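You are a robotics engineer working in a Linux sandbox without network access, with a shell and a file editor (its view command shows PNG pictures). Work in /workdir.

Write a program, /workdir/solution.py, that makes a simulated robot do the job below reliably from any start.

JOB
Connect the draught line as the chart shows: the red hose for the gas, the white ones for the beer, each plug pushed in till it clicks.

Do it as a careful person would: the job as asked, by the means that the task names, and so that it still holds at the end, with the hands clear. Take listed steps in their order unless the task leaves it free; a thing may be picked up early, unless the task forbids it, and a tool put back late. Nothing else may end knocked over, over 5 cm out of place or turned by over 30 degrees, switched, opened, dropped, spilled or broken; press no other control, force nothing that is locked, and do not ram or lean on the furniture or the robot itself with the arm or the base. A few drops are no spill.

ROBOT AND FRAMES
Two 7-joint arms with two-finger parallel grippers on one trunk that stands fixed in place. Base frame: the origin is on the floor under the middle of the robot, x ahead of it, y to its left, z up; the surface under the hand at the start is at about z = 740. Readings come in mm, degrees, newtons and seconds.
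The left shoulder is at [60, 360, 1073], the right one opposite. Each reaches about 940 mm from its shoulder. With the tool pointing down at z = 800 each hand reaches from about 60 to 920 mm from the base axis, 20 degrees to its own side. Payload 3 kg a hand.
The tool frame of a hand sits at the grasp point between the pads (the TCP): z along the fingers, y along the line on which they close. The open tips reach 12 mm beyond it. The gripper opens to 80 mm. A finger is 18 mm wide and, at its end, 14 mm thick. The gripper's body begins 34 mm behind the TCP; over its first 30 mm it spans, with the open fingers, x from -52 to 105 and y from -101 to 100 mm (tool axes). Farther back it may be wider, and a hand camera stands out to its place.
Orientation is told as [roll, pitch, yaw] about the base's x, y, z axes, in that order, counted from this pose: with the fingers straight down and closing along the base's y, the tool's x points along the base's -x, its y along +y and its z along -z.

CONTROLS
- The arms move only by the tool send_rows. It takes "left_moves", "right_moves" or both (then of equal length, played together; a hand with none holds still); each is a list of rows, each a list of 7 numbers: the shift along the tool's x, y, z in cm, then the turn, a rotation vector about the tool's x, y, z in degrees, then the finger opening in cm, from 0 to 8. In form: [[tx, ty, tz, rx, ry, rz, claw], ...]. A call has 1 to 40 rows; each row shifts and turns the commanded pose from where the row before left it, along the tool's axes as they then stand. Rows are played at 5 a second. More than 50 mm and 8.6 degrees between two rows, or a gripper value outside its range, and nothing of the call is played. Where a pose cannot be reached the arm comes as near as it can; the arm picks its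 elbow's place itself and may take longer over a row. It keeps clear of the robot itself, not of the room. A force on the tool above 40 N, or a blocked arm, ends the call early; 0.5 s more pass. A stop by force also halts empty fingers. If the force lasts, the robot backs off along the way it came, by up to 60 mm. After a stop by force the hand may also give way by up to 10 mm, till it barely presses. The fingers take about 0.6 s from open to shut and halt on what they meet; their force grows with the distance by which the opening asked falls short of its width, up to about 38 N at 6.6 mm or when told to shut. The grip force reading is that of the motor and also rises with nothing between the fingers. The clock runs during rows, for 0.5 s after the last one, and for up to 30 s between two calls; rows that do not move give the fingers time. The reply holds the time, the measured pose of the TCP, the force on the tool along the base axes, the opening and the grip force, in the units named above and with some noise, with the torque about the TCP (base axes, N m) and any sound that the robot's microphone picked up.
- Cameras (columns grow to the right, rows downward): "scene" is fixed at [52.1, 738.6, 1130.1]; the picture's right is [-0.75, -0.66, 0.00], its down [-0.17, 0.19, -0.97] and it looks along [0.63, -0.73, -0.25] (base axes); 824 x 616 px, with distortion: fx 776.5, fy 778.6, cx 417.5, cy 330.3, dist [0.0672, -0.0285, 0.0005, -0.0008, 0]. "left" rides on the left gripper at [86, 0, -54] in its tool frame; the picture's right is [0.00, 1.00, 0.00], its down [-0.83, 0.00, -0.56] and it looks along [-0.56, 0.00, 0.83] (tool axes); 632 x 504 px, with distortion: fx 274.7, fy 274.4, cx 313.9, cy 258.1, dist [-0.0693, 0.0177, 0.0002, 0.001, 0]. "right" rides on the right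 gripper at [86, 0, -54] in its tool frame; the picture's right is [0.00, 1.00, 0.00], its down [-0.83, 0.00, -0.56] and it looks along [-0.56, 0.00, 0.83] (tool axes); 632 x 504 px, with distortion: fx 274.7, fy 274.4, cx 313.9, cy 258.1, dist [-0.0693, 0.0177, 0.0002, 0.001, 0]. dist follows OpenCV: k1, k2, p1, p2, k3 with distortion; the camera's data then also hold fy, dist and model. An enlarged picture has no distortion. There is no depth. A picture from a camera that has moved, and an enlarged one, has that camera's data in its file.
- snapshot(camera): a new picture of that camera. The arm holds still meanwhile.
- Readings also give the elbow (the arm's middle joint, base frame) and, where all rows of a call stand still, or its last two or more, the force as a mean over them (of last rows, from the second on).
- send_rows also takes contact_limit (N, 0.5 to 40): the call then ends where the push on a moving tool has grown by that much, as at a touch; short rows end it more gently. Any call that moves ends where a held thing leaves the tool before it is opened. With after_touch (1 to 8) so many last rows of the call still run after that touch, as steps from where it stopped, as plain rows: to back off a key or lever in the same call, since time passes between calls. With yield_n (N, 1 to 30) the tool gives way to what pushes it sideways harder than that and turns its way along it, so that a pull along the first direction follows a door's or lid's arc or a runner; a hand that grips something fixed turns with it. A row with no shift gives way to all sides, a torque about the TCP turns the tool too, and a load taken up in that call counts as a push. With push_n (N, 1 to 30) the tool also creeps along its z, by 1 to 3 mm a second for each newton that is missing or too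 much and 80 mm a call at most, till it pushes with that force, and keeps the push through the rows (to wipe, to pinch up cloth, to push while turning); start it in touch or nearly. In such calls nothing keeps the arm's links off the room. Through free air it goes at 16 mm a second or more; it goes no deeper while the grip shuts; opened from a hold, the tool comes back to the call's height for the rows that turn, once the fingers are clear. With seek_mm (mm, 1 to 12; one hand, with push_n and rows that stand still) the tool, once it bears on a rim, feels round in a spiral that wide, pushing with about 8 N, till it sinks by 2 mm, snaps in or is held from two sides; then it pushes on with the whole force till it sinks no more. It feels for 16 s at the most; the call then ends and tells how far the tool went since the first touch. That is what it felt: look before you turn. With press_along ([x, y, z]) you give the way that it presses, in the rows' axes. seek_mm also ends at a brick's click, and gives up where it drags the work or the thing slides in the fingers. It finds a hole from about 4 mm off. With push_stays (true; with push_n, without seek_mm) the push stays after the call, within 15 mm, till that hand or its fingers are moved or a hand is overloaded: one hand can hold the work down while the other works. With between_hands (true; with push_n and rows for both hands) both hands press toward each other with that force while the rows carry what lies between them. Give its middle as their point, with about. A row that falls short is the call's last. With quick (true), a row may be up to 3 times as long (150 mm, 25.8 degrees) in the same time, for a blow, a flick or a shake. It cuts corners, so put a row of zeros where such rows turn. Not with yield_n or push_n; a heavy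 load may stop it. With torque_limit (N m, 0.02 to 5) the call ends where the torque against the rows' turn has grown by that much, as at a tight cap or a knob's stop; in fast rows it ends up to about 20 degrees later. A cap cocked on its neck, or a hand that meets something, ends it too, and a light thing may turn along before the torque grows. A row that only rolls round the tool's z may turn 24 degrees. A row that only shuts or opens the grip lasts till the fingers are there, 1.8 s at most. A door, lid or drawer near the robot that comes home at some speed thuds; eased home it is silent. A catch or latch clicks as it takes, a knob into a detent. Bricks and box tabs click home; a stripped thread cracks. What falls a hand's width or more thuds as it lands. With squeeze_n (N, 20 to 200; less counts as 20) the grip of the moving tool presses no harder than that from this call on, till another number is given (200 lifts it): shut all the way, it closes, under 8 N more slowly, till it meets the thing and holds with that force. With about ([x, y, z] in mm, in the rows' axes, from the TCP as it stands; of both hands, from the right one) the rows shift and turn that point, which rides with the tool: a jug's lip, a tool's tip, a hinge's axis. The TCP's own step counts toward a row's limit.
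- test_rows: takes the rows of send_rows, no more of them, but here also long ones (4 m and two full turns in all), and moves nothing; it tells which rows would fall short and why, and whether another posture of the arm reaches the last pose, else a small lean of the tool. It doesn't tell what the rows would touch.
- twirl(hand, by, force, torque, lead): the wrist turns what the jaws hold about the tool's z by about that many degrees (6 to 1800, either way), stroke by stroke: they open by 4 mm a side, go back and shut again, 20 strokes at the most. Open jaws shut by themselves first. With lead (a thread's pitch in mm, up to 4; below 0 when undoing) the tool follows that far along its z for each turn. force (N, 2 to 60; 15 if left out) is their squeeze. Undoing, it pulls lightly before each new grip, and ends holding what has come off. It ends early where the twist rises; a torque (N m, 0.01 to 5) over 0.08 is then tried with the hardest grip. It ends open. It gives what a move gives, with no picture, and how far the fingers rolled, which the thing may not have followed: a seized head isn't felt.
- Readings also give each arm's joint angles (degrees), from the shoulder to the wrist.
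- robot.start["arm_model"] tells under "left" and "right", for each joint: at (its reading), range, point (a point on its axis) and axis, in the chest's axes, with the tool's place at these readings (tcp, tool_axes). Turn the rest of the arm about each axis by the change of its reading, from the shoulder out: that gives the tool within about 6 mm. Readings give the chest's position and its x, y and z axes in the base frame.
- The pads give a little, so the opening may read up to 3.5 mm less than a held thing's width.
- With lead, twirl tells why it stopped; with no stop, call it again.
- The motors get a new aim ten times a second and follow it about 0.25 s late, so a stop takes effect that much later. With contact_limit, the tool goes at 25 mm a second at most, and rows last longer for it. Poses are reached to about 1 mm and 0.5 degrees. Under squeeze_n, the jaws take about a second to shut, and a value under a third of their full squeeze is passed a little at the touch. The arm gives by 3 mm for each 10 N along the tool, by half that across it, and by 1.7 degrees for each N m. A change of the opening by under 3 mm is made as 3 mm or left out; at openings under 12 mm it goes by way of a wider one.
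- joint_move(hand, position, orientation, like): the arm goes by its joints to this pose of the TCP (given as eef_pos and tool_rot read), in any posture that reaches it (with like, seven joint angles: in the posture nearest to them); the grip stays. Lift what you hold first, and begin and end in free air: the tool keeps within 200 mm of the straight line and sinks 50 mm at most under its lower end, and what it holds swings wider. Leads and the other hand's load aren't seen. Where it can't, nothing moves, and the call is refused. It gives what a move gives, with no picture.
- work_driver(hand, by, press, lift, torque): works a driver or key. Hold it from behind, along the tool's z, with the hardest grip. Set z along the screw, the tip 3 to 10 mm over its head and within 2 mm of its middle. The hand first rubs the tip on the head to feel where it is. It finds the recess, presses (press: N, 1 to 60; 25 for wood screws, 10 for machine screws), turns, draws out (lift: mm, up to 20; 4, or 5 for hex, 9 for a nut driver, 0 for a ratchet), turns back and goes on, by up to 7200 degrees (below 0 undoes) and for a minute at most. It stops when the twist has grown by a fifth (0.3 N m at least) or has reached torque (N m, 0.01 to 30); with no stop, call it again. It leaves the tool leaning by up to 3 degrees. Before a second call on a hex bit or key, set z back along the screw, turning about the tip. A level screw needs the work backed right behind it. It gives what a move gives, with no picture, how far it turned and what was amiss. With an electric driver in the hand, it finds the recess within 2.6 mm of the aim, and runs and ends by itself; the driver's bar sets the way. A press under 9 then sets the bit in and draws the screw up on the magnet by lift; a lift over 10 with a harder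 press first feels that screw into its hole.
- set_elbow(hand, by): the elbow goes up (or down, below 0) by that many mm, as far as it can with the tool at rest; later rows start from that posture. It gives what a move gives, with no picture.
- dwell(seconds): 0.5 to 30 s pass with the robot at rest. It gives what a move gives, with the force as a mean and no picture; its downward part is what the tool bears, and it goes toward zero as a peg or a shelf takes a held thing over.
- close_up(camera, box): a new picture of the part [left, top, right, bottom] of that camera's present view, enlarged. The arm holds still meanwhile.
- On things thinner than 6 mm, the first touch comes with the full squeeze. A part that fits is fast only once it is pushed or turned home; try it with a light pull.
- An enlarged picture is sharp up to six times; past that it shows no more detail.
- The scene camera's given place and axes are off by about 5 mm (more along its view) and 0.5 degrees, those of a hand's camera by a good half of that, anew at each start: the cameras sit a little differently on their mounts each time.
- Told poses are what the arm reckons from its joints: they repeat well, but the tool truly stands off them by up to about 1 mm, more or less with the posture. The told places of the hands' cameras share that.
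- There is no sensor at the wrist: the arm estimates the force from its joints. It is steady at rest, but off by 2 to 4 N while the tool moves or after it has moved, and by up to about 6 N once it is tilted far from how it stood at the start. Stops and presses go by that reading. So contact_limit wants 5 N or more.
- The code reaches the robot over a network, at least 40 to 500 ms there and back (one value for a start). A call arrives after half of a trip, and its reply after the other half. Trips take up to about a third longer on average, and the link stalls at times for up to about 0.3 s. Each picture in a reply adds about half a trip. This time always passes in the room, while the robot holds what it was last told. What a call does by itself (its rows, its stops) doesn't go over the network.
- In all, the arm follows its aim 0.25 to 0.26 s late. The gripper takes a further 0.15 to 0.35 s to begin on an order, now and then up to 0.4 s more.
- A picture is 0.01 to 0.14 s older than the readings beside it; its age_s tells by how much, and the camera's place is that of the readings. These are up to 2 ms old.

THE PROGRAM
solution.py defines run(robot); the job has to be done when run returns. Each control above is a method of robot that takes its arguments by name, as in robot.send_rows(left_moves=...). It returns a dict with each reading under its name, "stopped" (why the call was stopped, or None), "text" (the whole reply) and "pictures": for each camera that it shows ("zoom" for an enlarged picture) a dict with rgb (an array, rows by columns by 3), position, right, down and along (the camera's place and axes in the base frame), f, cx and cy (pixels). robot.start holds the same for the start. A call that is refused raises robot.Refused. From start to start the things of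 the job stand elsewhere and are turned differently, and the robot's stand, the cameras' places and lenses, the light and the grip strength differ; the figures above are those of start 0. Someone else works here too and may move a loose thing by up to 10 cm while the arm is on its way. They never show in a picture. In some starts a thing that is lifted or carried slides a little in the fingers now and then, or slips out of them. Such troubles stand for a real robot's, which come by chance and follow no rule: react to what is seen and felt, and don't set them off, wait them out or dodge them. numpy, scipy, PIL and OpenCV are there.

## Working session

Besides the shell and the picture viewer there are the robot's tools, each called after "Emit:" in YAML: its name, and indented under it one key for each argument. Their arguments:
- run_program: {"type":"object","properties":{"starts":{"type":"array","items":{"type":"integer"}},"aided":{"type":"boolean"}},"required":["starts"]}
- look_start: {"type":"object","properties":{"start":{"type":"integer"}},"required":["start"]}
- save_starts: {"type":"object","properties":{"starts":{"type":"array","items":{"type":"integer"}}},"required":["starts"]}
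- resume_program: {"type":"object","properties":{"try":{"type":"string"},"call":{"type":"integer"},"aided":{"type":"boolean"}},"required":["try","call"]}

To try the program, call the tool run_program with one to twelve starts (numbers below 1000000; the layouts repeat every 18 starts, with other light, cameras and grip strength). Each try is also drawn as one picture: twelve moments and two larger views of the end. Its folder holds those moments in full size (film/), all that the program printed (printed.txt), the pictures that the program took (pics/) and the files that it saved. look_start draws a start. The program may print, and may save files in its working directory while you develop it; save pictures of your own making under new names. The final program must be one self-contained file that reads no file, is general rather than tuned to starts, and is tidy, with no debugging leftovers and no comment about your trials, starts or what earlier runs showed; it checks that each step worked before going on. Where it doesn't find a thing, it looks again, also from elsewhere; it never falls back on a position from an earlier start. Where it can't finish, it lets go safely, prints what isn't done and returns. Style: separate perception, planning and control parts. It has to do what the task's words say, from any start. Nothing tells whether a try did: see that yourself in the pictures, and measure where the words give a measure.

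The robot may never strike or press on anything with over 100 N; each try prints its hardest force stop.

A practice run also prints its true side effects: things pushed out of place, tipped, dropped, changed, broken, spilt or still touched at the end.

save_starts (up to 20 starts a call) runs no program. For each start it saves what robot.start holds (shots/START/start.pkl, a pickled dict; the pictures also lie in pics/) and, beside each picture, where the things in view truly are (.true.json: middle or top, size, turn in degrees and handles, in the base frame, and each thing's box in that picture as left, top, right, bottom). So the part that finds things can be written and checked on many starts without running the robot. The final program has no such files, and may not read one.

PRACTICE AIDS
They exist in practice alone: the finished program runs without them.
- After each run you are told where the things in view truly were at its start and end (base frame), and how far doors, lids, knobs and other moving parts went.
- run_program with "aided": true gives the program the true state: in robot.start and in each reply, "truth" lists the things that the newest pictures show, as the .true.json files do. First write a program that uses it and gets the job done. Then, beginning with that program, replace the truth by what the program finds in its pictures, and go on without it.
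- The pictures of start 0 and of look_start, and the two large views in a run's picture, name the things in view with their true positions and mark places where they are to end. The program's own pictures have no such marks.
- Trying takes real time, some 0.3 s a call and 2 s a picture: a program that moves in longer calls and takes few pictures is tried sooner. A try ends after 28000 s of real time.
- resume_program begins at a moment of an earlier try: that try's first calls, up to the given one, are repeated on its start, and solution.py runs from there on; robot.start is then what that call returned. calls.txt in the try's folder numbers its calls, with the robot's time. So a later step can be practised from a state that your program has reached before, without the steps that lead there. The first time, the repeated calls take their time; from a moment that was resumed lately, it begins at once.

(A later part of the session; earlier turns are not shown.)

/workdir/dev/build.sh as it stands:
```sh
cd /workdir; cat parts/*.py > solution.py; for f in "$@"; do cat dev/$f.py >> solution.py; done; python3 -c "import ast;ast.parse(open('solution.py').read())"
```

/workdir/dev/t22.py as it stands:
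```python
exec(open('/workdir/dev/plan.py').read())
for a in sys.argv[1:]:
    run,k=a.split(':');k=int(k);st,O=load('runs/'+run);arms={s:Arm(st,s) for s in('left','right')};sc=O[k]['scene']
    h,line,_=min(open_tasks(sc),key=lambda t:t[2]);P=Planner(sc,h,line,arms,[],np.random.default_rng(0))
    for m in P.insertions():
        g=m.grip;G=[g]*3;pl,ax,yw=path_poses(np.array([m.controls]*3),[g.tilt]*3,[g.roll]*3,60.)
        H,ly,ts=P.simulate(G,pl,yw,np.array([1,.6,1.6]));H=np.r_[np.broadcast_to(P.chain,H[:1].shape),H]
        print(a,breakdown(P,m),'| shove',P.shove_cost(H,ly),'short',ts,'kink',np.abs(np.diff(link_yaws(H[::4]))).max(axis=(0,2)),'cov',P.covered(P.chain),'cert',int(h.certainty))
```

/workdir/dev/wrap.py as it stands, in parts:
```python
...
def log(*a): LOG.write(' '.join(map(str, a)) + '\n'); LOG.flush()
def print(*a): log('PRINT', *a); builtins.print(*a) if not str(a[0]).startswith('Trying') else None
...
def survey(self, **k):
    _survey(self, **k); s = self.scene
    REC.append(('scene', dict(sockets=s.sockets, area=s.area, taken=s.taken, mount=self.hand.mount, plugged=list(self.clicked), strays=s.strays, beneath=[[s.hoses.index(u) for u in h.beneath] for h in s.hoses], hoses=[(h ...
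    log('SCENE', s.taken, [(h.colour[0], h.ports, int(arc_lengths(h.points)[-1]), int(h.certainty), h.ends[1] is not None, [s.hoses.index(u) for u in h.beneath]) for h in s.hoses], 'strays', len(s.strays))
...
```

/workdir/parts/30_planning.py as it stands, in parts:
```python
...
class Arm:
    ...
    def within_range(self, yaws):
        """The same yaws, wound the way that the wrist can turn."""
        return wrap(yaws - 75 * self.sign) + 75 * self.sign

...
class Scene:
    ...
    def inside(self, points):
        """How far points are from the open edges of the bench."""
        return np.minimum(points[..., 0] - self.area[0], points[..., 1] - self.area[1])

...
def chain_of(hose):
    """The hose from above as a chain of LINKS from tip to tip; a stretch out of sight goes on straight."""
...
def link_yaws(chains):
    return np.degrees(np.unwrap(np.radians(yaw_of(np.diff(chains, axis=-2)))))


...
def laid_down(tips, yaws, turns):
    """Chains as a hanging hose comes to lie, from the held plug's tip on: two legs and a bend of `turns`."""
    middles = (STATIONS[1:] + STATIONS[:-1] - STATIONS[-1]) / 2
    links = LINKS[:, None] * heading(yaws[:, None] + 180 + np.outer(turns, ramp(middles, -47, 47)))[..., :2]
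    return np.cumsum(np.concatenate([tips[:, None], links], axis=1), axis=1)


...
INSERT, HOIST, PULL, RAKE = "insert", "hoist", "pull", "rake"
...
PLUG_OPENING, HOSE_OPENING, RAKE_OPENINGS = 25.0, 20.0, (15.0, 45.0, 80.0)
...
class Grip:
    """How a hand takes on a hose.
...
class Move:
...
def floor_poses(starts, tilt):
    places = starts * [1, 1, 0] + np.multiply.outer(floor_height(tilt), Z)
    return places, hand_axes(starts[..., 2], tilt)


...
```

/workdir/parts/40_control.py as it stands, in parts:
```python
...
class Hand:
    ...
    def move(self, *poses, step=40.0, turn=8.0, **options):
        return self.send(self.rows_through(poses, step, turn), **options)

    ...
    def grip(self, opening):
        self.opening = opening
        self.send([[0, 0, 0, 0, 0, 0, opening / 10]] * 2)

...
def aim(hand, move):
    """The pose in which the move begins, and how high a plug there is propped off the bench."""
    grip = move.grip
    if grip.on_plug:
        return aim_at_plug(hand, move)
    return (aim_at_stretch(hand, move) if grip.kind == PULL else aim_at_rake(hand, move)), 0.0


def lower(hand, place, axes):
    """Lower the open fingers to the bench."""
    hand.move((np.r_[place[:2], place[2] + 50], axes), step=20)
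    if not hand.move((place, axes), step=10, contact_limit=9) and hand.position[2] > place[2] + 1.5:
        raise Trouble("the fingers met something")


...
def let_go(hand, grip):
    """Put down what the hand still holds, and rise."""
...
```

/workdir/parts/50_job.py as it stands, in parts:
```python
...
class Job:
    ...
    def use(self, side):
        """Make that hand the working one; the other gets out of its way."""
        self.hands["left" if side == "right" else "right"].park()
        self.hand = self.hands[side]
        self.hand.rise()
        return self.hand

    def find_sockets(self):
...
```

View /workdir/view/m.png

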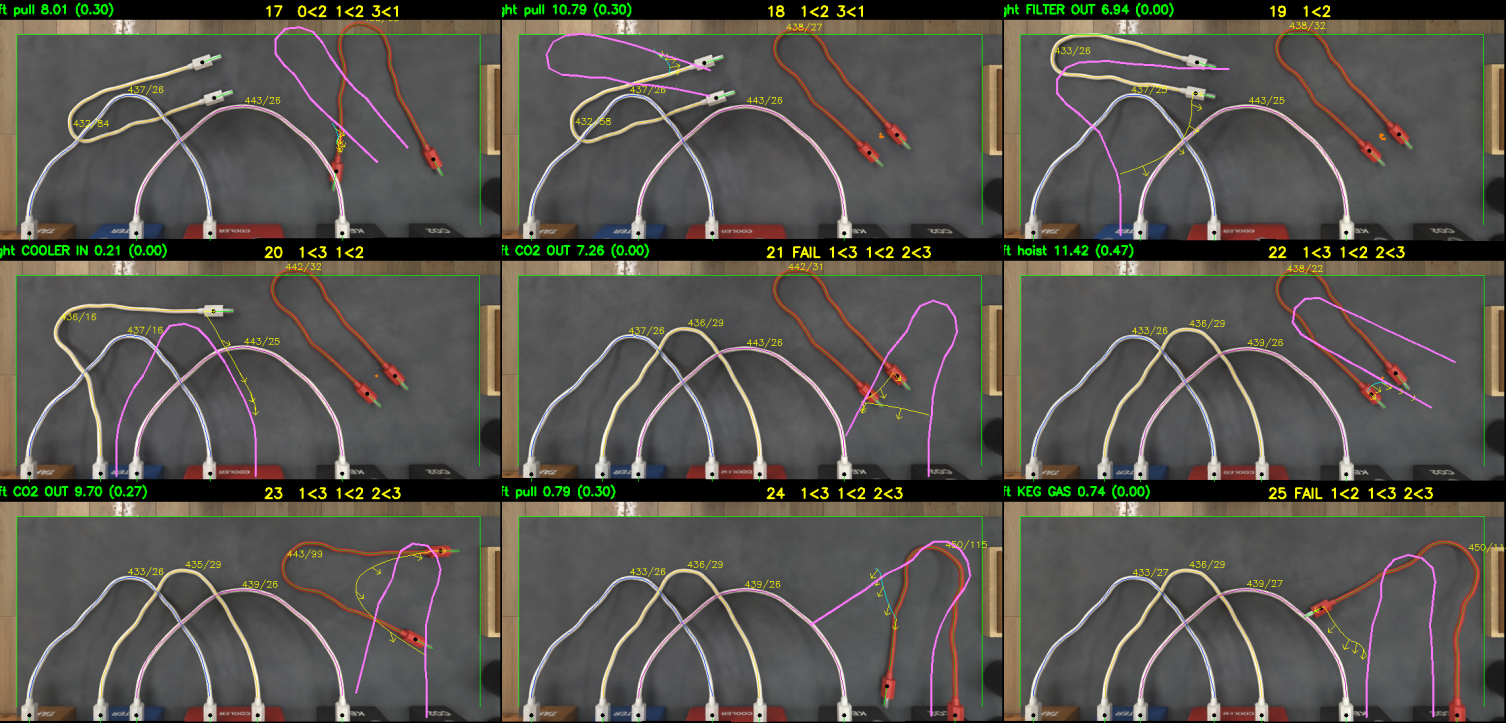

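```bash
cd /workdir && export OMP_NUM_THREADS=1; cat >> dev/t22.py <<'EOF'
        for other,distance in P.movable.items():
            gaps=distance(H);steps=np.diff(H,axis=0);meets=(gaps[1:]<np.minimum(gaps[:-1],12))&ly
            sh=(steps*np.logical_or.accumulate(meets)[...,None]).sum(0)[0];print('   ',other.colour,[(k,sh[k].astype(int).tolist()) for k in range(23) if sh[k].any()],[sc.inside(e.centre) for e in other.ends])
EOF
python3 dev/t22.py 018_start24:4 | cut -c1-260; cat > dev/e8.py <<'EOF'

def run(robot):
    job = Job(robot); job.find_sockets(); job.survey()
    def hoist(ahead, side_off, knee):
        sc = job.scene; hose = min([h for h in sc.hoses if h.colour == 'white'], key=lambda h: h.points[:, 0].mean() + h.points[:, 1].mean())
        k = int(hose.ends[1].centre[0] < hose.ends[0].centre[0]); end = hose.ends[k]
        hand = job.use('right'); y0 = hand.arm.within_range(end.yaw)
        g = Grip(HOIST, 'right', np.r_[end.centre[:2], y0], PLUG_OPENING, 0, 0.0, 21 * k, 0.0)
        goal = np.array([495., -10, 90.]); ch = chain_of(hose); turn = np.diff(link_yaws(ch)).sum()
        out = laid_down(goal[None, :2] + [0, 29], goal[2:], np.array([np.sign(-turn if k else turn) * 176]))[0][::-1 if k else 1]
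        m = Move(hose, g, np.linspace(g.start, goal, 4), 0, out)
        REC.append(('move', dict(hose=sc.hoses.index(hose), grip=vars(g), controls=m.controls, cost=0, outcome=m.outcome, ok=True)))
        (place, axes), _ = aim(hand, m); lower(hand, place, axes); hand.grip(0.0)
        p2, a2 = floor_poses(goal, 0.0); off = ahead * Y - side_off * X
        hand.move((place + 330 * Z, axes), (p2 + off + 330 * Z, a2), (p2 + off + 260 * Z, a2), (p2 + knee * Z, a2), (p2 + 45 * Z, a2), step=15, turn=6)
        let_go(hand, g); job.survey()
    try:
        for a in ((0, 0, 150), (50, 0, 150), (90, 0, 150), (90, 0, 45), (60, 40, 150), (130, 0, 100)): hoist(*a)
    except Exception: log(traceback.format_exc())
    pickle.dump(dict(start={k: v for k, v in robot.start.items() if k != 'pictures'}, rec=REC), open('rec.pkl', 'wb'))
EOF
sh dev/build.sh wrap e8
```

```text
018_start24:4 insert TAP IN L21 5.7: grip 0.0 hand 0.1 hose 5.6 peril 0.0 outlook 0.0 | shove [5.6 5.6 5.6] short [0.4 0.3 0.4] kink [37.1 37.1 37.1] cov 0.0 cert 62
    red [] [np.float64(225.60306253830754), np.float64(179.96891019648956)]
    white [(10, [21, -59]), (11, [27, -84]), (12, [33, -94]), (13, [34, -66])] [np.float64(33.14598527064027), np.float64(85.40728279004597)]
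    white [] [np.float64(119.45405600407867), np.float64(183.93709735664766)]
```

Emit:
run_program:
  starts: [21]
  aided: true

```text
start 21: the program ran to its end; ended at 247 s after 136 calls; force stops 0; side effects: none; picture: runs/019_start21/film.png
truly, at the start (base frame, mm): red hose middle [577.0, 343.0, 744.0]; hose plug middle [609.0, 213.0, 748.0], turned 30.0 degrees; hose plug middle [659.0, 236.0, 748.0], turned 32.0 degrees; white hose middle [609.0, 254.0, 752.0]; hose plug middle [521.0, 153.0, 748.0], turned -17.0 degrees; hose plug middle [572.0, 128.0, 748.0], turned -30.0 degrees; white hose middle [697.0, -199.0, 744.0]; hose plug middle [662.0, -70.0, 748.0], turned 7.0 degrees; hose plug middle [717.0, -67.0, 748.0], turned 7.0 degrees; white hose middle [561.0, -106.0, 744.0]; hose plug middle [493.0, 10.0, 748.0], turned 22.0 degrees; hose plug middle [547.0, 27.0, 748.0], turned 22.0 degrees; notched divider middle [565.0, 445.0, 780.0], turned 0.0 degrees; stubby bottle middle [697.0, 457.0, 824.0], turned -15.0 degrees; thumb nut middle [512.0, 530.0, 747.0], turned -90.0 degrees; locking peg middle [567.0, 546.0, 749.0], turned -90.0 degrees
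truly, at the end (base frame, mm): red hose middle [577.0, 343.0, 744.0]; hose plug middle [609.0, 213.0, 748.0], turned 30.0 degrees; hose plug middle [659.0, 236.0, 748.0], turned 32.0 degrees; white hose middle [609.0, 254.0, 752.0]; hose plug middle [521.0, 153.0, 748.0], turned -17.0 degrees; hose plug middle [572.0, 128.0, 748.0], turned -30.0 degrees; white hose middle [697.0, -199.0, 744.0]; hose plug middle [663.0, -70.0, 748.0], turned 12.0 degrees; hose plug middle [717.0, -67.0, 748.0], turned 7.0 degrees; white hose middle [531.0, -146.0, 744.0]; hose plug middle [495.0, -8.0, 748.0], turned 2.0 degrees; hose plug middle [631.0, -36.0, 748.0], turned -26.0 degrees; notched divider middle [565.0, 445.0, 780.0], turned 0.0 degrees; thumb nut middle [512.0, 530.0, 747.0], turned -90.0 degrees; locking peg middle [567.0, 546.0, 749.0], turned -90.0 degrees; mini keg middle [890.0, 225.0, 805.0], turned 0.0 degrees
```

```bash
cd /workdir && export OMP_NUM_THREADS=1; python3 dev/land.py runs/019_*; grep -E "Error|Trouble" runs/019*/log.txt | cut -c1-150
```

```text
start21 0 white tilt 0 flip 0 turned -17 held [-1.7 -0.3 -0. ] free [-13.6 105.3  22.5] was wide 55 apex [-226.1   20. ]
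start21 1 white tilt 0 flip 0 turned 0 held [-2.7  0.2  4. ] free [-27.9 116.6  28. ] was wide 106 apex [-229.5   10.2]
start21 2 white tilt 0 flip 0 turned 4 held [-1.3  1.  -0. ] free [-31.5 135.1  30. ] was wide 119 apex [-230.3   18.8]
start21 3 white tilt 0 flip 0 turned 0 held [-0.9  0.2 -0. ] free [-25.5 139.1  28. ] was wide 137 apex [-226.3   27.7]
start21 4 white tilt 0 flip 0 turned 0 held [-1.7 -0.8  4. ] free [-23.9 121.3  26. ] was wide 141 apex [-228.4   18.1]
start21 5 white tilt 0 flip 0 turned 4 held [-0.7 -0.8 -0. ] free [-27.1 135.1  30. ] was wide 124 apex [-228.4   21.5]
```

```bash
cd /workdir && ls && cp -r parts old/parts_v3 && wc -l parts/*.py dev/*.py && cat parts/00_head.py
```

```text
dev
old
parts
pics
runs
shots
solution.py
start0
view
    85 parts/00_head.py
   575 parts/20_perception.py
   803 parts/30_planning.py
   266 parts/40_control.py
   147 parts/50_job.py
    58 dev/base.py
    27 dev/cal.py
    32 dev/cam.py
    27 dev/e1.py
    21 dev/e2.py
    20 dev/e3.py
    34 dev/e4.py
    34 dev/e5.py
    54 dev/e6.py
    32 dev/e7.py
    20 dev/e8.py
     2 dev/ex.py
    28 dev/kin.py
    17 dev/land.py
    28 dev/lib.py
    13 dev/mont.py
    34 dev/plan.py
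    24 dev/show.py
    13 dev/show2.py
    52 dev/sim.py
    11 dev/stereo.py
    19 dev/t1.py
    14 dev/t10.py
    12 dev/t11.py
    17 dev/t12.py
     9 dev/t13.py
     7 dev/t14.py
    13 dev/t15.py
    17 dev/t16.py
    25 dev/t17.py
    16 dev/t18.py
    31 dev/t19.py
    16 dev/t2.py
    17 dev/t20.py
     9 dev/t21.py
    11 dev/t22.py
    13 dev/t3.py
    22 dev/t4.py
    52 dev/t5.py
    13 dev/t6.py
    29 dev/t7.py
    25 dev/t8.py
    14 dev/t9.py
    48 dev/wrap.py
  2906 total
"""Connect the draught line as the chart on the wall shows.

Perception finds the sockets, the plugs and the run of each hose with the hand cameras.
Planning picks the next plug to push in, or a hose to pull clear, with a model of the hand
and of a hose that slides on the bench. Control carries that out and checks it.
Lengths are in mm and angles in degrees, in the base frame, unless said otherwise.
"""
import copy
import functools
import itertools
from collections import Counter
from dataclasses import dataclass, field, replace

import cv2
import numpy as np
from scipy import ndimage, optimize
from scipy.spatial import cKDTree
from scipy.spatial.transform import Rotation

CHART = (("red", "CO2 OUT", "KEG GAS"),
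         ("white", "KEG BEER", "FILTER IN"),
         ("white", "FILTER OUT", "COOLER IN"),
         ("white", "COOLER OUT", "TAP IN"))
# An appliance is known by its colour and its number of sockets; they are named left to right.
PORTS = {("black", 1): ("CO2 OUT",),
         ("black", 2): ("KEG GAS", "KEG BEER"),
         ("red", 2): ("COOLER IN", "COOLER OUT"),
         ("blue", 2): ("FILTER IN", "FILTER OUT"),
         ("wood", 1): ("TAP IN",)}
COLOUR_OF = {port: colour for colour, *ports in CHART for port in ports}
MATE_OF = {a: b for _, *ports in CHART for a, b in (ports, ports[::-1])}

BENCH_Z = 740.0
RING_RADII = (7.6, 11.0)    # the grey ring round a socket
# A plug is measured along its axis from the middle of its eight-sided body.
PLUG_HALF = 13.0            # half the body's length
PLUG_RADIUS = 8.3
PLUG_TIP = 29.0             # end of the metal stem
PLUG_TAIL = 24.0            # end of the collar, where the hose begins
HOSE_RADIUS = 3.0
HOSE_LENGTH = 434.0         # from collar to collar
DROOP = 250.0               # length of hose that hangs clear of the bench behind a socket

X, Y, Z = np.eye(3)
FINGERS_DOWN = np.diag([-1.0, 1.0, -1.0])


class Trouble(Exception):
    """A step did not work out."""


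def ramp(value, low, high):
    return np.clip((value - low) / (high - low), 0.0, 1.0)


def heading(yaw):
    """Level unit vector(s) for a yaw."""
    a = np.radians(yaw)
    return np.stack([np.cos(a), np.sin(a), np.zeros_like(a)], axis=-1)


def yaw_of(v):
    return np.degrees(np.arctan2(v[..., 1], v[..., 0]))


def wrap(angle):
    return (angle + 180.0) % 360.0 - 180.0


def hand_axes(yaw, tilt=0.0, roll=0.0):
    """Tool axes with the fingers tilted toward `yaw` and rolled about that direction."""
    angles = np.stack(np.broadcast_arrays(yaw, roll, np.negative(tilt)), axis=-1)
    turn = Rotation.from_euler("ZXY", angles.reshape(-1, 3), degrees=True).as_matrix()
    return turn.reshape(angles.shape + (3,)) @ FINGERS_DOWN


def arc_lengths(points):
    return np.r_[0.0, np.cumsum(np.linalg.norm(np.diff(points, axis=0), axis=1))]


def along_curve(points, at):
    """The points of a polyline at the given arc lengths."""
    s = arc_lengths(points)
    return np.stack([np.interp(at, s, c) for c in points.T], axis=-1)
```

```bash
cd /workdir && sed -n 1,520p parts/30_planning.py
```

```text
# ---------------------------------------------------------------------------------------------
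# Planning
# ---------------------------------------------------------------------------------------------

# --- The arm and the hand ---

class Arm:
    """Kinematics of one arm, from the model that the robot tells."""
    FLANGE, WRIST_OFFSET = 207.0, 88.0

    def __init__(self, start, side):
        model, chest = start["arm_model"][side], np.array(start["chest position"])
        self.sign = 1 if side == "right" else -1
        self.home, self.ranges = np.array(model["at"], float), np.array(model["range"], float)
        self.points, self.tcp = np.array(model["point"]) + chest, np.array(model["tcp"]) + chest
        self.joint_axes = np.array(model["axis"]) / np.linalg.norm(model["axis"], axis=1, keepdims=True)
        self.tool_axes = np.array(model["tool_axes"], float).T

    def swing(self, places):
        return self.sign * yaw_of(places - self.points[0])

    def within_range(self, yaws):
        """The same yaws, wound the way that the wrist can turn."""
        return wrap(yaws - 75 * self.sign) + 75 * self.sign

    def safe_tilt(self, places, yaws):
        """The most that the hand may tilt without lining up with the forearm, which flips the wrist."""
        way = places - self.points[0]
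        lean = (np.hypot(way[..., 0], way[..., 1]) - 300) / 9.5
        return lean - 10 + 0.35 * np.abs(wrap(yaws - yaw_of(way)))

    def strain(self, places, axes, yaws):
        """A quick guess at how hard poses are to reach: 0 is easy, 1 and more is out of range."""
        flange = places - self.FLANGE * axes[..., 2]
        way = np.einsum("...i,...ij->...j", self.points[0] - flange, axes)
        span = np.hypot(np.hypot(way[..., 0], way[..., 1]) - self.WRIST_OFFSET, way[..., 2])
        twist = np.abs(self.swing(places) - self.sign * yaws - self.ranges[6].mean()) - np.ptp(self.ranges[6]) / 2
        return np.maximum.reduce([0 * span, (span - 640) / 65, (300 - span) / 85, (twist + 55) / 45])

    def forward(self, posture):
        turns = Rotation.from_rotvec(self.joint_axes * (posture - self.home)[:, None], degrees=True).as_matrix()
        turn, shift = np.eye(3), np.zeros(3)
        for joint, point in zip(turns, self.points):
            turn, shift = turn @ joint, shift + turn @ (point - joint @ point)
        return turn @ self.tcp + shift, turn @ self.tool_axes

    def posture(self, place, axes, yaw):
        """Joint angles for a pose, with the elbow as upright as may be, and by how much they miss it."""
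        def residuals(posture):
            tcp, tool_axes = self.forward(posture)
            return np.r_[place - tcp, 200 * (axes - tool_axes).ravel(), 0.03 * posture[2], 0.01 * posture[4]]

        low, high = self.ranges[:, 0] + 4, self.ranges[:, 1] - 4
        swing = self.swing(place)
        guess = np.clip([swing, 20, 0, 110, 0, 50, swing - self.sign * yaw], low + 1, high - 1)
        fit = optimize.least_squares(residuals, guess, bounds=(low, high), ftol=1e-3, max_nfev=30)
        return fit.x, np.linalg.norm(fit.fun[:-2])


def box(middle, half, lean=0.0):
    return np.array(middle, float), np.array(half, float), Rotation.from_euler("y", lean, degrees=True).as_matrix()


CAMERA_BOX = box((92.5, 0, -69), (12.5, 13, 15), -34)
HAND_BOXES = (box((0, 0, -40), (13, 101, 6)),              # underside of the body
              box((0, 0, -73), (22, 101, 28)),             # body
              box((-37, 0, -66), (15, 15, 22)),            # bracket on its front
              box((0, 0, -165), (46, 46, 55)),             # wrist
              CAMERA_BOX)
HAND_CORNERS = np.concatenate([middle + (np.array(list(itertools.product((-1, 1), repeat=3))) * half) @ lean.T
                               for middle, half, lean in HAND_BOXES])
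FINGER_TIP, FINGER_HALF_WIDTH, FINGER_THICKNESS = 12.5, 9.0, 14.0
CLUTTER_TOP = BENCH_Z + 175


def finger_box(opening):
    """The space that the open fingers take or close on."""
    return box((0, 0, FINGER_TIP - 27), (FINGER_HALF_WIDTH, opening / 2 + FINGER_THICKNESS, 27))


def gap_to_balls(boxes, places, axes, balls):
    """Least gap between boxes in the tool frame and balls (x, y, z, radius), for each pose."""
    local = np.float32(balls[..., :3] - places[..., None, :]) @ np.float32(axes)
    gaps = []
    for middle, half, lean in boxes:
        beyond = np.abs((local - np.float32(middle)) @ np.float32(lean)) - np.float32(half)
        gaps.append(np.linalg.norm(np.maximum(beyond, 0), axis=-1) + np.minimum(beyond.max(axis=-1), 0))
    return (np.min(gaps, axis=0) - balls[..., 3]).min(axis=-1, initial=100.0)


def plug_balls(end):
    along = np.array([-28.0, -19.0, -9.0, 0.0, 9.0, 18.0, 25.0])
    return np.c_[end.centre + np.outer(along, heading(end.yaw)), [3.0, 5.0, 9.0, 9.0, 9.0, 4.0, 4.0]]


def hose_balls(hose):
    points = along_curve(hose.points, np.arange(0, arc_lengths(hose.points)[-1], 8.0))
    return np.concatenate([np.c_[points, np.full(len(points), HOSE_RADIUS)]]
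                          + [plug_balls(end) for end in hose.ends if end and not end.port])


def plan_view(*balls):
    """A function that tells how far points are from the nearest ball as seen from above, up to 60 mm."""
    tree = cKDTree(np.concatenate([np.zeros((0, 4)), *balls])[:, :2])
    return lambda points: np.minimum(tree.query(points[..., :2], distance_upper_bound=60)[0], 60)


@dataclass
class Scene:
    """What the last look at the bench showed."""
    sockets: dict
    area: tuple
    hoses: list
    taken: tuple
    strays: np.ndarray

    @property
    def face_x(self):
        return min(place[0] for place in self.sockets.values())

    def inside(self, points):
        """How far points are from the open edges of the bench."""
        return np.minimum(points[..., 0] - self.area[0], points[..., 1] - self.area[1])

    def firm_gap(self, places, axes, face=True):
        """Least gap between the hand and what does not give: appliances, seated plugs, things at the side."""
        corners = places[..., None, :] + HAND_CORNERS @ np.swapaxes(axes, -1, -2)
        taper = 0.3 * np.maximum(corners[..., 2] - (BENCH_Z + 100), 0)
        gap = np.maximum(self.area[2] + taper - corners[..., 1], corners[..., 2] - CLUTTER_TOP)
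        if face:
            gap = np.minimum(gap, self.face_x - corners[..., 0])
        seated = np.reshape([plug_balls(seated_end(p, self.sockets[p]))[:5] for p in self.taken], (-1, 4))
        return np.minimum(gap.min(axis=-1), gap_to_balls(HAND_BOXES + (finger_box(PLUG_OPENING),), places, axes, seated))


# --- A hose that slides on the bench ---

LINKS = np.r_[PLUG_TIP + PLUG_TAIL, np.full(20, HOSE_LENGTH / 20), PLUG_TIP + PLUG_TAIL]
STATIONS = np.r_[0.0, np.cumsum(LINKS)]
PLUG_LINKS = (0, len(LINKS) - 1)
FRICTION = np.r_[160.0, 170.0, LINKS[2:-1], 170.0, 160.0]    # on each node, that of 1 mm of hose being 1
STIFFNESS = 230.0 ** 3                                       # against bending, in the same units
BALL_STATIONS = np.linspace(4, STATIONS[-1] - 4, 55)
BALL_SHARES = np.array([np.interp(BALL_STATIONS, STATIONS, row) for row in np.eye(len(STATIONS))]).T
BALL_RADII = np.where(np.abs(np.minimum(BALL_STATIONS, BALL_STATIONS[::-1]) - PLUG_TIP) < PLUG_HALF, 9.0, 4.0)


def chain_of(hose):
    """The hose from above as a chain of LINKS from tip to tip; a stretch out of sight goes on straight."""
    points = hose.points[:, :2]
    first, last = hose.ends
    if last is None:
        onward = heading(yaw_of(points[-1] - points[-min(4, len(points))]))[:2]
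        points = np.r_[points, [points[-1] + onward * max(HOSE_LENGTH - arc_lengths(points)[-1], 1.0)]]
    else:
        onward = heading(last.yaw)[:2]
    nodes = along_curve(points, np.linspace(0, arc_lengths(points)[-1], len(LINKS) - 1))
    return np.r_[[nodes[0] + LINKS[0] * heading(first.yaw)[:2]], nodes, [nodes[-1] + LINKS[-1] * onward]]


def link_yaws(chains):
    return np.degrees(np.unwrap(np.radians(yaw_of(np.diff(chains, axis=-2)))))


def chain_balls(chains, link=None):
    """Balls along chains that lie on the bench, leaving out those near `link`."""
    kept = np.full(len(BALL_STATIONS), True)
    if link is not None:
        kept = (BALL_STATIONS < STATIONS[link] - 45) | (BALL_STATIONS > STATIONS[link + 1] + 45)
    places = BALL_SHARES[kept] @ chains
    return np.concatenate([places, np.broadcast_to(np.c_[BENCH_Z + BALL_RADII, BALL_RADII][kept], places.shape)], axis=-1)


def from_tip(chains, link):
    """The chains in the order that ends with the plug at `link`."""
    return chains if link else chains[..., ::-1, :]


def plug_poses(chains, link, back=0.0):
    """x, y and yaw of a point so far behind the middle of the plug at `link`."""
    tail, tip = np.moveaxis(from_tip(chains, link)[..., -2:, :], -2, 0)
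    return np.concatenate([tip + (tail - tip) * (PLUG_TIP + back) / LINKS[0], yaw_of(tip - tail)[..., None]], axis=-1)


def laid_down(tips, yaws, turns):
    """Chains as a hanging hose comes to lie, from the held plug's tip on: two legs and a bend of `turns`."""
    middles = (STATIONS[1:] + STATIONS[:-1] - STATIONS[-1]) / 2
    links = LINKS[:, None] * heading(yaws[:, None] + 180 + np.outer(turns, ramp(middles, -47, 47)))[..., :2]
    return np.cumsum(np.concatenate([tips[:, None], links], axis=1), axis=1)


def self_gap(chains):
    """How near the two halves of each chain come to each other."""
    places, third = BALL_SHARES @ chains, len(BALL_STATIONS) * 2 // 5
    return np.linalg.norm(places[..., :third, None, :] - places[..., None, -third:, :], axis=-1).min(axis=(-2, -1))


def slide(chain, friction, pinned, targets, walls, stiffness):
    """Slow motion of a springy chain with dry friction, for a batch of moves.

    At rest the chain makes a half turn. `pinned` (step, move, node) tells which nodes follow
    `targets`; no node passes its greatest x and y in `walls`. Returns the nodes after each step.
    """
    count = len(LINKS)
    angles = np.radians(link_yaws(chain))
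    state = np.tile(np.r_[chain[0], angles], (pinned.shape[1], 1))
    turn = angles[-1] - angles[0]
    rest = np.r_[0.0, 0.0, angles + np.linspace(0, np.copysign(np.pi, turn) - turn, count)]
    bends = np.c_[np.zeros((count - 1, 2)), np.diff(np.eye(count), axis=0)]
    springs = np.r_[2.0, np.ones(count - 3), 2.0] / LINKS[1]
    bending = np.reshape(stiffness, (-1, 1, 1)) * (bends.T * springs @ bends)
    moved_first = np.r_[0, 0, 1:count + 1]
    shared_first = np.maximum.outer(moved_first, moved_first)
    diagonal = np.arange(2, count + 2)

    def unfold():
        links = LINKS[:, None] * np.stack([np.cos(state[:, 2:]), np.sin(state[:, 2:])], axis=-1)
        return np.cumsum(np.concatenate([state[:, None, :2], links], axis=1), axis=1), links

    def beyond(values):
        return np.cumsum(values[:, ::-1], axis=1)[:, ::-1]

    nodes, links = unfold()
    slip, history = np.ones(pinned.shape[1:]), []
    for drag, pins, target, wall in zip(friction, pinned, targets, walls):
        before = nodes
        goal = np.where(pins[..., None], target, before)
        for _ in range(4):
            hold = np.where(pins, 3e4, drag / np.maximum(slip, 0.1))[..., None]
            contact = 1000.0 * (nodes > wall)
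            force = beyond(hold * (goal - nodes) + contact * (wall - nodes))[:, moved_first]
            weight = beyond(hold + contact)
            lever = np.concatenate([np.broadcast_to(np.eye(2), (len(state), 2, 2)), links[..., ::-1] * [-1, 1]], axis=1)
            system = bending + sum(lever[:, :, None, c] * lever[:, None, :, c] * weight[:, shared_first, c] for c in (0, 1))
            system[:, diagonal, diagonal] += 200.0 + np.clip((force[:, 2:] * links).sum(axis=2), 0, 1e6)
            push = (lever * force).sum(axis=2) - (bending @ (state - rest)[..., None])[..., 0]
            step = np.linalg.solve(system, push[..., None])[..., 0]
            state = state + step * 0.5 / np.maximum(np.abs(step[:, 2:]).max(axis=1, keepdims=True), 0.5)
            nodes, links = unfold()
            slip = np.linalg.norm(nodes - before, axis=2)
        history.append(nodes)
    return np.array(history)


# --- Moves ---

INSERT, HOIST, PULL, RAKE = "insert", "hoist", "pull", "rake"
LIFT = {INSERT: 60.0, HOIST: 330.0, PULL: 25.0, RAKE: 0.0}
PLUG_OPENING, HOSE_OPENING, RAKE_OPENINGS = 25.0, 20.0, (15.0, 45.0, 80.0)
RUN_UP = 42.0       # straight stretch before the stem reaches the socket
HOME = 16.0         # depth of the stem in the socket when it has clicked
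STEPS = 28


@dataclass
class Grip:
    """How a hand takes on a hose.

    It holds a plug in order to insert it in `port` or to hoist the whole hose to another place,
    holds one link of the chain in order to pull it along, or rakes the hose away from the
    appliances with open fingers.
    """
    kind: str
    side: str
    start: np.ndarray   # x, y and yaw of the TCP
    opening: float
    cost: float
    tilt: float = 0.0
    link: int = None
    back: float = 0.0   # how far the TCP is behind the middle of the plug
    port: str = None
    roll: float = 0.0

    @property
    def on_plug(self):
        return self.link in PLUG_LINKS


@dataclass
class Move:
    hose: Hose
    grip: Grip
    controls: np.ndarray    # of a cubic curve in x, y and yaw
    cost: float
    outcome: np.ndarray     # the chain that it should leave
    line: tuple = ()        # the two ports whose joining it serves


def floor_height(tilt):
    """Height of the TCP at which the finger tips all but touch the bench."""
    return BENCH_Z + 0.9 + FINGER_TIP * np.cos(np.radians(tilt)) + FINGER_HALF_WIDTH * np.sin(np.radians(tilt))


def floor_poses(starts, tilt):
    places = starts * [1, 1, 0] + np.multiply.outer(floor_height(tilt), Z)
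    return places, hand_axes(starts[..., 2], tilt)


def plug_hold(port):
    """Tilt of the hand and the TCP's distance behind the plug's middle; the tall cooler needs more room."""
    return (30.0, 13.0) if port.startswith("COOLER") else (25.0, 6.0)


def path_poses(controls, tilt, roll, lift, steps=STEPS):
    """Places, axes and yaws of the TCP along curves: it rises at once and rolls on the way."""
    t = np.linspace(0, 1, steps + 1)[1:]
    track = np.stack([(1 - t) ** 3, 3 * t * (1 - t) ** 2, 3 * t * t * (1 - t), t ** 3], axis=1) @ controls
    tilt, roll = np.asarray(tilt)[..., None], np.asarray(roll)[..., None]
    height = np.broadcast_to(floor_height(tilt) + lift, track.shape[:-1])
    return (np.concatenate([track[..., :2], height[..., None]], axis=-1),
            hand_axes(track[..., 2], tilt, roll * ramp(t, 0.25, 0.7)), track[..., 2])


def socket_pose(socket, port, roll, depth):
    """Pose of the TCP with the stem of the plug that it holds `depth` deep in the socket."""
    tilt, back = plug_hold(port)
    above = floor_height(tilt) - BENCH_Z - PLUG_RADIUS
    up = Rotation.from_euler("x", roll, degrees=True).apply(Z)
    return socket + above * up + (depth - PLUG_TIP - back) * X, hand_axes(0.0, tilt, roll)


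def roll_for(scene, port):
    """The least roll with which the hand has room at a socket, or None."""
    return next((roll for roll in (0.0, 15.0, -15.0, 28.0, -28.0)
                 if scene.firm_gap(*socket_pose(scene.sockets[port], port, roll, HOME), face=False) > 3), None)


def routes(scene, move, arm):
    """The poses of a move from the grip on, with the hand more or less upright on the way."""
    grip = move.grip
    lift = LIFT[grip.kind]
    place, axes = floor_poses(grip.start, grip.tilt)
    places, all_axes, yaws = path_poses(move.controls, grip.tilt, grip.roll, lift, steps=14)
    places, all_axes, yaws = np.r_[[place + lift * Z], places], np.r_[[axes], all_axes], np.r_[grip.start[2], yaws]
    last = {HOIST: (45 - lift) * Z, RAKE: 6 * X}.get(grip.kind, 0.0)
    easing = np.clip(grip.tilt - arm.safe_tilt(places, yaws), 0, grip.tilt)
    for dips in (easing, 0.0, grip.tilt / 2, grip.tilt) if grip.kind in (INSERT, HOIST) else (0.0,):
        dips = np.outer(dips + np.zeros(len(places)), Y)
        eased = places + 0.6 * dips[:, 1:2] * Z, all_axes @ Rotation.from_rotvec(dips, degrees=True).as_matrix()
        if not dips.any() or scene.firm_gap(*eased).min() > 3:
            yield [(places[0], axes), *zip(*eased), (places[-1], all_axes[-1]), (places[-1] + last, all_axes[-1])]


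# --- Choosing the next move ---

# Costs are counted roughly in extra moves.
BLOCKED = 3.0       # what is done only as a last resort
BARRED = 30.0       # what is never done


def shortfall(gap, wanted, least, price=BLOCKED):
    """A small cost for less room than is wanted, a large one for less than is needed."""
    return 0.5 * ramp(gap, wanted, least) + (gap < least) * (price + (least - gap) / 20)


def edge_cost(inside):
    """Cost of a plug that lies so far from the edge of the bench."""
    return 1.5 * ramp(inside, 50, 10) ** 2 + BLOCKED * ramp(inside, 12, -5) + np.maximum(-inside, 0) / 40


def strain_cost(strain):
    return 0.8 * np.minimum(strain, 1) ** 2 + (strain > 1) * (BLOCKED + 0.5 * strain)


def fencing(scene, line, chains):
    """Cost of the hoses `chains` being fenced in once the two ports of `line` are joined.

    It is the higher the nearer they lie to the appliances, where they are hard to get out.
    """
    first, second = (scene.sockets[port][:2] for port in line)
    half = np.array([0.0, abs(first[1] - second[1]) / 2 + 20])
    half[0] = 40 + np.sqrt(max((HOSE_LENGTH / 2) ** 2 - half[1] ** 2, 1.0))
    within = ramp(np.linalg.norm((chains - (first + second) / 2) / half, axis=-1), 1.1, 0.8)
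    within *= 1 + 2 * ramp(scene.face_x - chains[..., 0], 170, 70)
    return 6.0 * within.mean(axis=-1) + 3.0 * (within[..., 1] + within[..., -2])


class Planner:
    """Searches for the best next move with one hose, whose loose plugs are meant for the ports of `line`."""

    def __init__(self, scene, hose, line, arms, failed, random):
        self.scene, self.hose, self.line = scene, hose, line
        self.arms, self.failed, self.random = arms, failed, random
        self.chain = chain_of(hose)
        self.loose = [link for link, end in zip(PLUG_LINKS, hose.ends) if not (end and end.port)]
        self.seated = [link for link in PLUG_LINKS if link not in self.loose]
        self.plug_nodes = np.isin(np.arange(len(STATIONS)), [link + k for link in self.loose for k in (0, 1)])
        self.ports = [port for port in line if port not in scene.taken and self.leaves_room(port)]
        balls = {other: hose_balls(other) for other in scene.hoses if other is not hose}
        self.others = np.concatenate([np.c_[scene.strays, np.full(len(scene.strays), HOSE_RADIUS)], *balls.values()])
        self.fixed = np.concatenate([np.zeros((0, 4))] + [balls[other] for other in balls if len(other.ports) == 2])
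        self.movable = {other: plan_view(balls[other]) for other in balls if len(other.ports) < 2}
        hanging = self.others[:, 2] > BENCH_Z + 20
        self.to_lying, self.to_hanging = plan_view(self.others[~hanging]), plan_view(self.others[hanging])
        self.to_upper = plan_view(*(balls[other] for other in hose.beneath))

    def leaves_room(self, port):
        """Whether the hand has room at a socket, and still has at the others once it is taken."""
        after = replace(self.scene, taken=self.scene.taken + (port,))
        return roll_for(self.scene, port) is not None and all(
            roll_for(after, p) is not None or roll_for(self.scene, p) is None for p in COLOUR_OF if p not in after.taken)

    def covered(self, chains):
        """Whether (0 to 1) what lies on the hose now would still lie on it."""
        return ramp(self.to_upper(BALL_SHARES @ chains).min(axis=-1), 20, 8)

    # Where to take hold

    def room_cost(self, starts, tilt, opening, own, spare=0.0):
        """Cost of setting the open hand down at (x, y, yaw); `own` are balls of the hose itself.

        For a place that is only foreseen, `spare` asks for more room, and nothing is barred yet.
        """
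        places, axes = floor_poses(starts, tilt)
        fingers, price = (finger_box(opening),), BLOCKED if spare else BARRED
        return (shortfall(self.scene.firm_gap(places, axes), 10 + spare, 3, price)
                + shortfall(gap_to_balls(fingers, places, axes, self.fixed), 8, 1, price)
                + shortfall(gap_to_balls(fingers, places, axes, self.others), 5 + spare, 0)
                + shortfall(gap_to_balls(fingers, places, axes, own), 4 + spare / 2, 0)
                + 0.6 * ramp(gap_to_balls((CAMERA_BOX,), places, axes, self.others), 3, -5)
                + shortfall(self.scene.inside(places), 10, -5))

    def pinned_cost(self, link):
        """Cost of lifting the hose at a link where its other half lies across it."""
        end = self.hose.ends[link > len(LINKS) / 2]
        return 2.0 * bool(end and end.pinned and self_gap(self.chain) < 10)

    def reach_cost(self, side, starts, tilt):
        return strain_cost(self.arms[side].strain(*floor_poses(starts, tilt), starts[..., 2]))

    def plug_options(self, chains, link, port, second, spare=0.0):
        """(side, start poses, costs) of taking the plug at `link` of each chain to `port`.

        The hose is to run from socket to socket without a loop: for the first plug it has to bend
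        toward the other socket, and the `second` has to turn the way that makes it do so.
        """
        tilt, back = plug_hold(port)
        yaws = link_yaws(from_tip(chains, link))
        bend = yaws[:, -1] - yaws[:, 0]
        wanted_bend = np.copysign(180.0, self.scene.sockets[MATE_OF[port]][1] - self.scene.sockets[port][1])
        poses = plug_poses(chains, link, back)
        axis = poses[:, None] + np.arange(-25, 36, 12)[:, None] * heading(poses[:, 2:])
        cost = (self.room_cost(poses, tilt, PLUG_OPENING, chain_balls(chains, link), spare)
                + ramp(self.to_lying(axis).min(axis=1), 12 + spare / 2, 6)
                + 2 * BLOCKED * (bend * wanted_bend < 0) * (not second))
        at_socket = socket_pose(self.scene.sockets[port], port, 0.0, HOME)
        for side, arm in self.arms.items():
            starts = np.c_[poses[:, :2], arm.within_range(poses[:, 2])]
            looped = second and np.abs(starts[:, 2] - (bend - wanted_bend)) > 180
            yield side, starts, (cost + BLOCKED * looped + self.reach_cost(side, starts, tilt)
                                 + strain_cost(arm.strain(*at_socket, 0.0)))

    def insert_grips(self):
        for link, port in itertools.product(self.loose, self.ports):
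            if self.hose.ends[link > 0]:
                tilt, back = plug_hold(port)
                for side, starts, costs in self.plug_options(self.chain[None], link, port, bool(self.seated)):
                    yield Grip(INSERT, side, starts[0], PLUG_OPENING, costs[0] + self.pinned_cost(link), tilt, link,
                               back, port, roll_for(self.scene, port))

    def grips_at(self, kind, link, pose, opening, cost, tilt=0.0, back=0.0):
        cost += self.pinned_cost(link) + self.room_cost(pose[None], tilt, opening, chain_balls(self.chain, link))[0]
        for side, arm in self.arms.items():
            start = np.r_[pose[:2], arm.within_range(pose[2])]
            yield Grip(kind, side, start, opening, cost + self.reach_cost(side, start, tilt), tilt, link, back)

    def plug_grips(self, kind, cost=0.0):
        for link in self.loose:
            for flip, tilt, back in ((0, 0.0, 0.0), (180, 0.0, 0.0), (0, 25.0, 6.0)) if self.hose.ends[link > 0] else ():
                pose = plug_poses(self.chain, link, back) + [0, 0, flip]
                yield from self.grips_at(kind, link, pose, PLUG_OPENING, cost + tilt / 200, tilt, back)

    def stretch_grips(self):
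        """Grips on straight stretches that lie on the bench; the pads would flick a bend straight."""
        yaws = link_yaws(self.chain)
        for link, flip in itertools.product(range(1, len(LINKS) - 1), (0, 180)):
            bend = np.abs(np.diff(yaws[link - 1:link + 2])).sum()
            if bend < 38 and all(abs(STATIONS[link] - STATIONS[max(seat, 1)]) > DROOP for seat in self.seated):
                pose = np.r_[self.chain[link:link + 2].mean(axis=0), yaws[link] + flip]
                yield from self.grips_at(PULL, link, pose, HOSE_OPENING, 0.3 + 1.5 * ramp(bend, 22, 38))

    def rake_grips(self):
        """Places for the fingers just behind a stretch that is too near the appliances to grip."""
        near = self.chain[self.chain[:, 0] > self.scene.face_x - 135]
        starts = np.reshape([[x + gap, y, 0.0] for x, y in near for gap in (17, 22, 27)], (-1, 3))
        for tilt, opening in itertools.product((0.0, 14.0, 28.0), RAKE_OPENINGS) if len(near) else ():
            room = 0.3 + tilt / 100 + self.room_cost(starts, tilt, opening, chain_balls(self.chain))
            for side in self.arms:
                for start, cost in zip(starts, room + self.reach_cost(side, starts, tilt)):
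                    yield Grip(RAKE, side, start, opening, cost, tilt)

    # What the hose does

    def simulate(self, grips, places, yaws, springiness):
        """Play moves of one kind on the model: the path, then the push into the socket or the letting go.

        Returns the chain after each step, which of its nodes lie on the bench then, and by how much
        the hose is too short for each move.
        """
        kind, ending = grips[0].kind, np.arange(1, 6)[:, None] / 5
        starts = np.array([grip.start for grip in grips])
        places = np.concatenate([places, places[:, -1:] + ending * X * (RUN_UP + HOME) * (kind == INSERT)], axis=1)
        places, yaws = np.swapaxes(places, 0, 1)[:, :, None], np.pad(yaws, ((0, 0), (0, len(ending))), "edge").T[..., None]
        pinned = np.zeros((len(places), len(grips), len(STATIONS)), bool)
        targets = np.tile(self.chain, pinned.shape[:2] + (1, 1))
        walls = np.maximum([self.scene.face_x - 4, self.scene.area[2] - 3], targets)
        lying = np.ones(pinned.shape)
        offsets = self.chain - starts[:, None, :2]
        engaged = np.s_[:] if kind == INSERT else np.s_[:-len(ending)]
        if kind == RAKE:
            half = np.array([[grip.opening / 2 + FINGER_THICKNESS] for grip in grips])
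            raked = (offsets[..., 0] < 0) & (np.abs(offsets[..., 1]) < half)
            walls[engaged, ..., 0] = np.where(raked, places[..., 0] - FINGER_HALF_WIDTH - 5, walls[..., 0])[engaged]
        else:
            links = np.array([[grip.link] for grip in grips])
            pinned[engaged] = np.abs(np.arange(len(STATIONS)) - links - 0.5) < 1
            ahead = (offsets * heading(starts[:, 2:])[..., :2]).sum(axis=2)
            targets = np.where(pinned[..., None], (places + ahead[..., None] * heading(yaws))[..., :2], targets)
```

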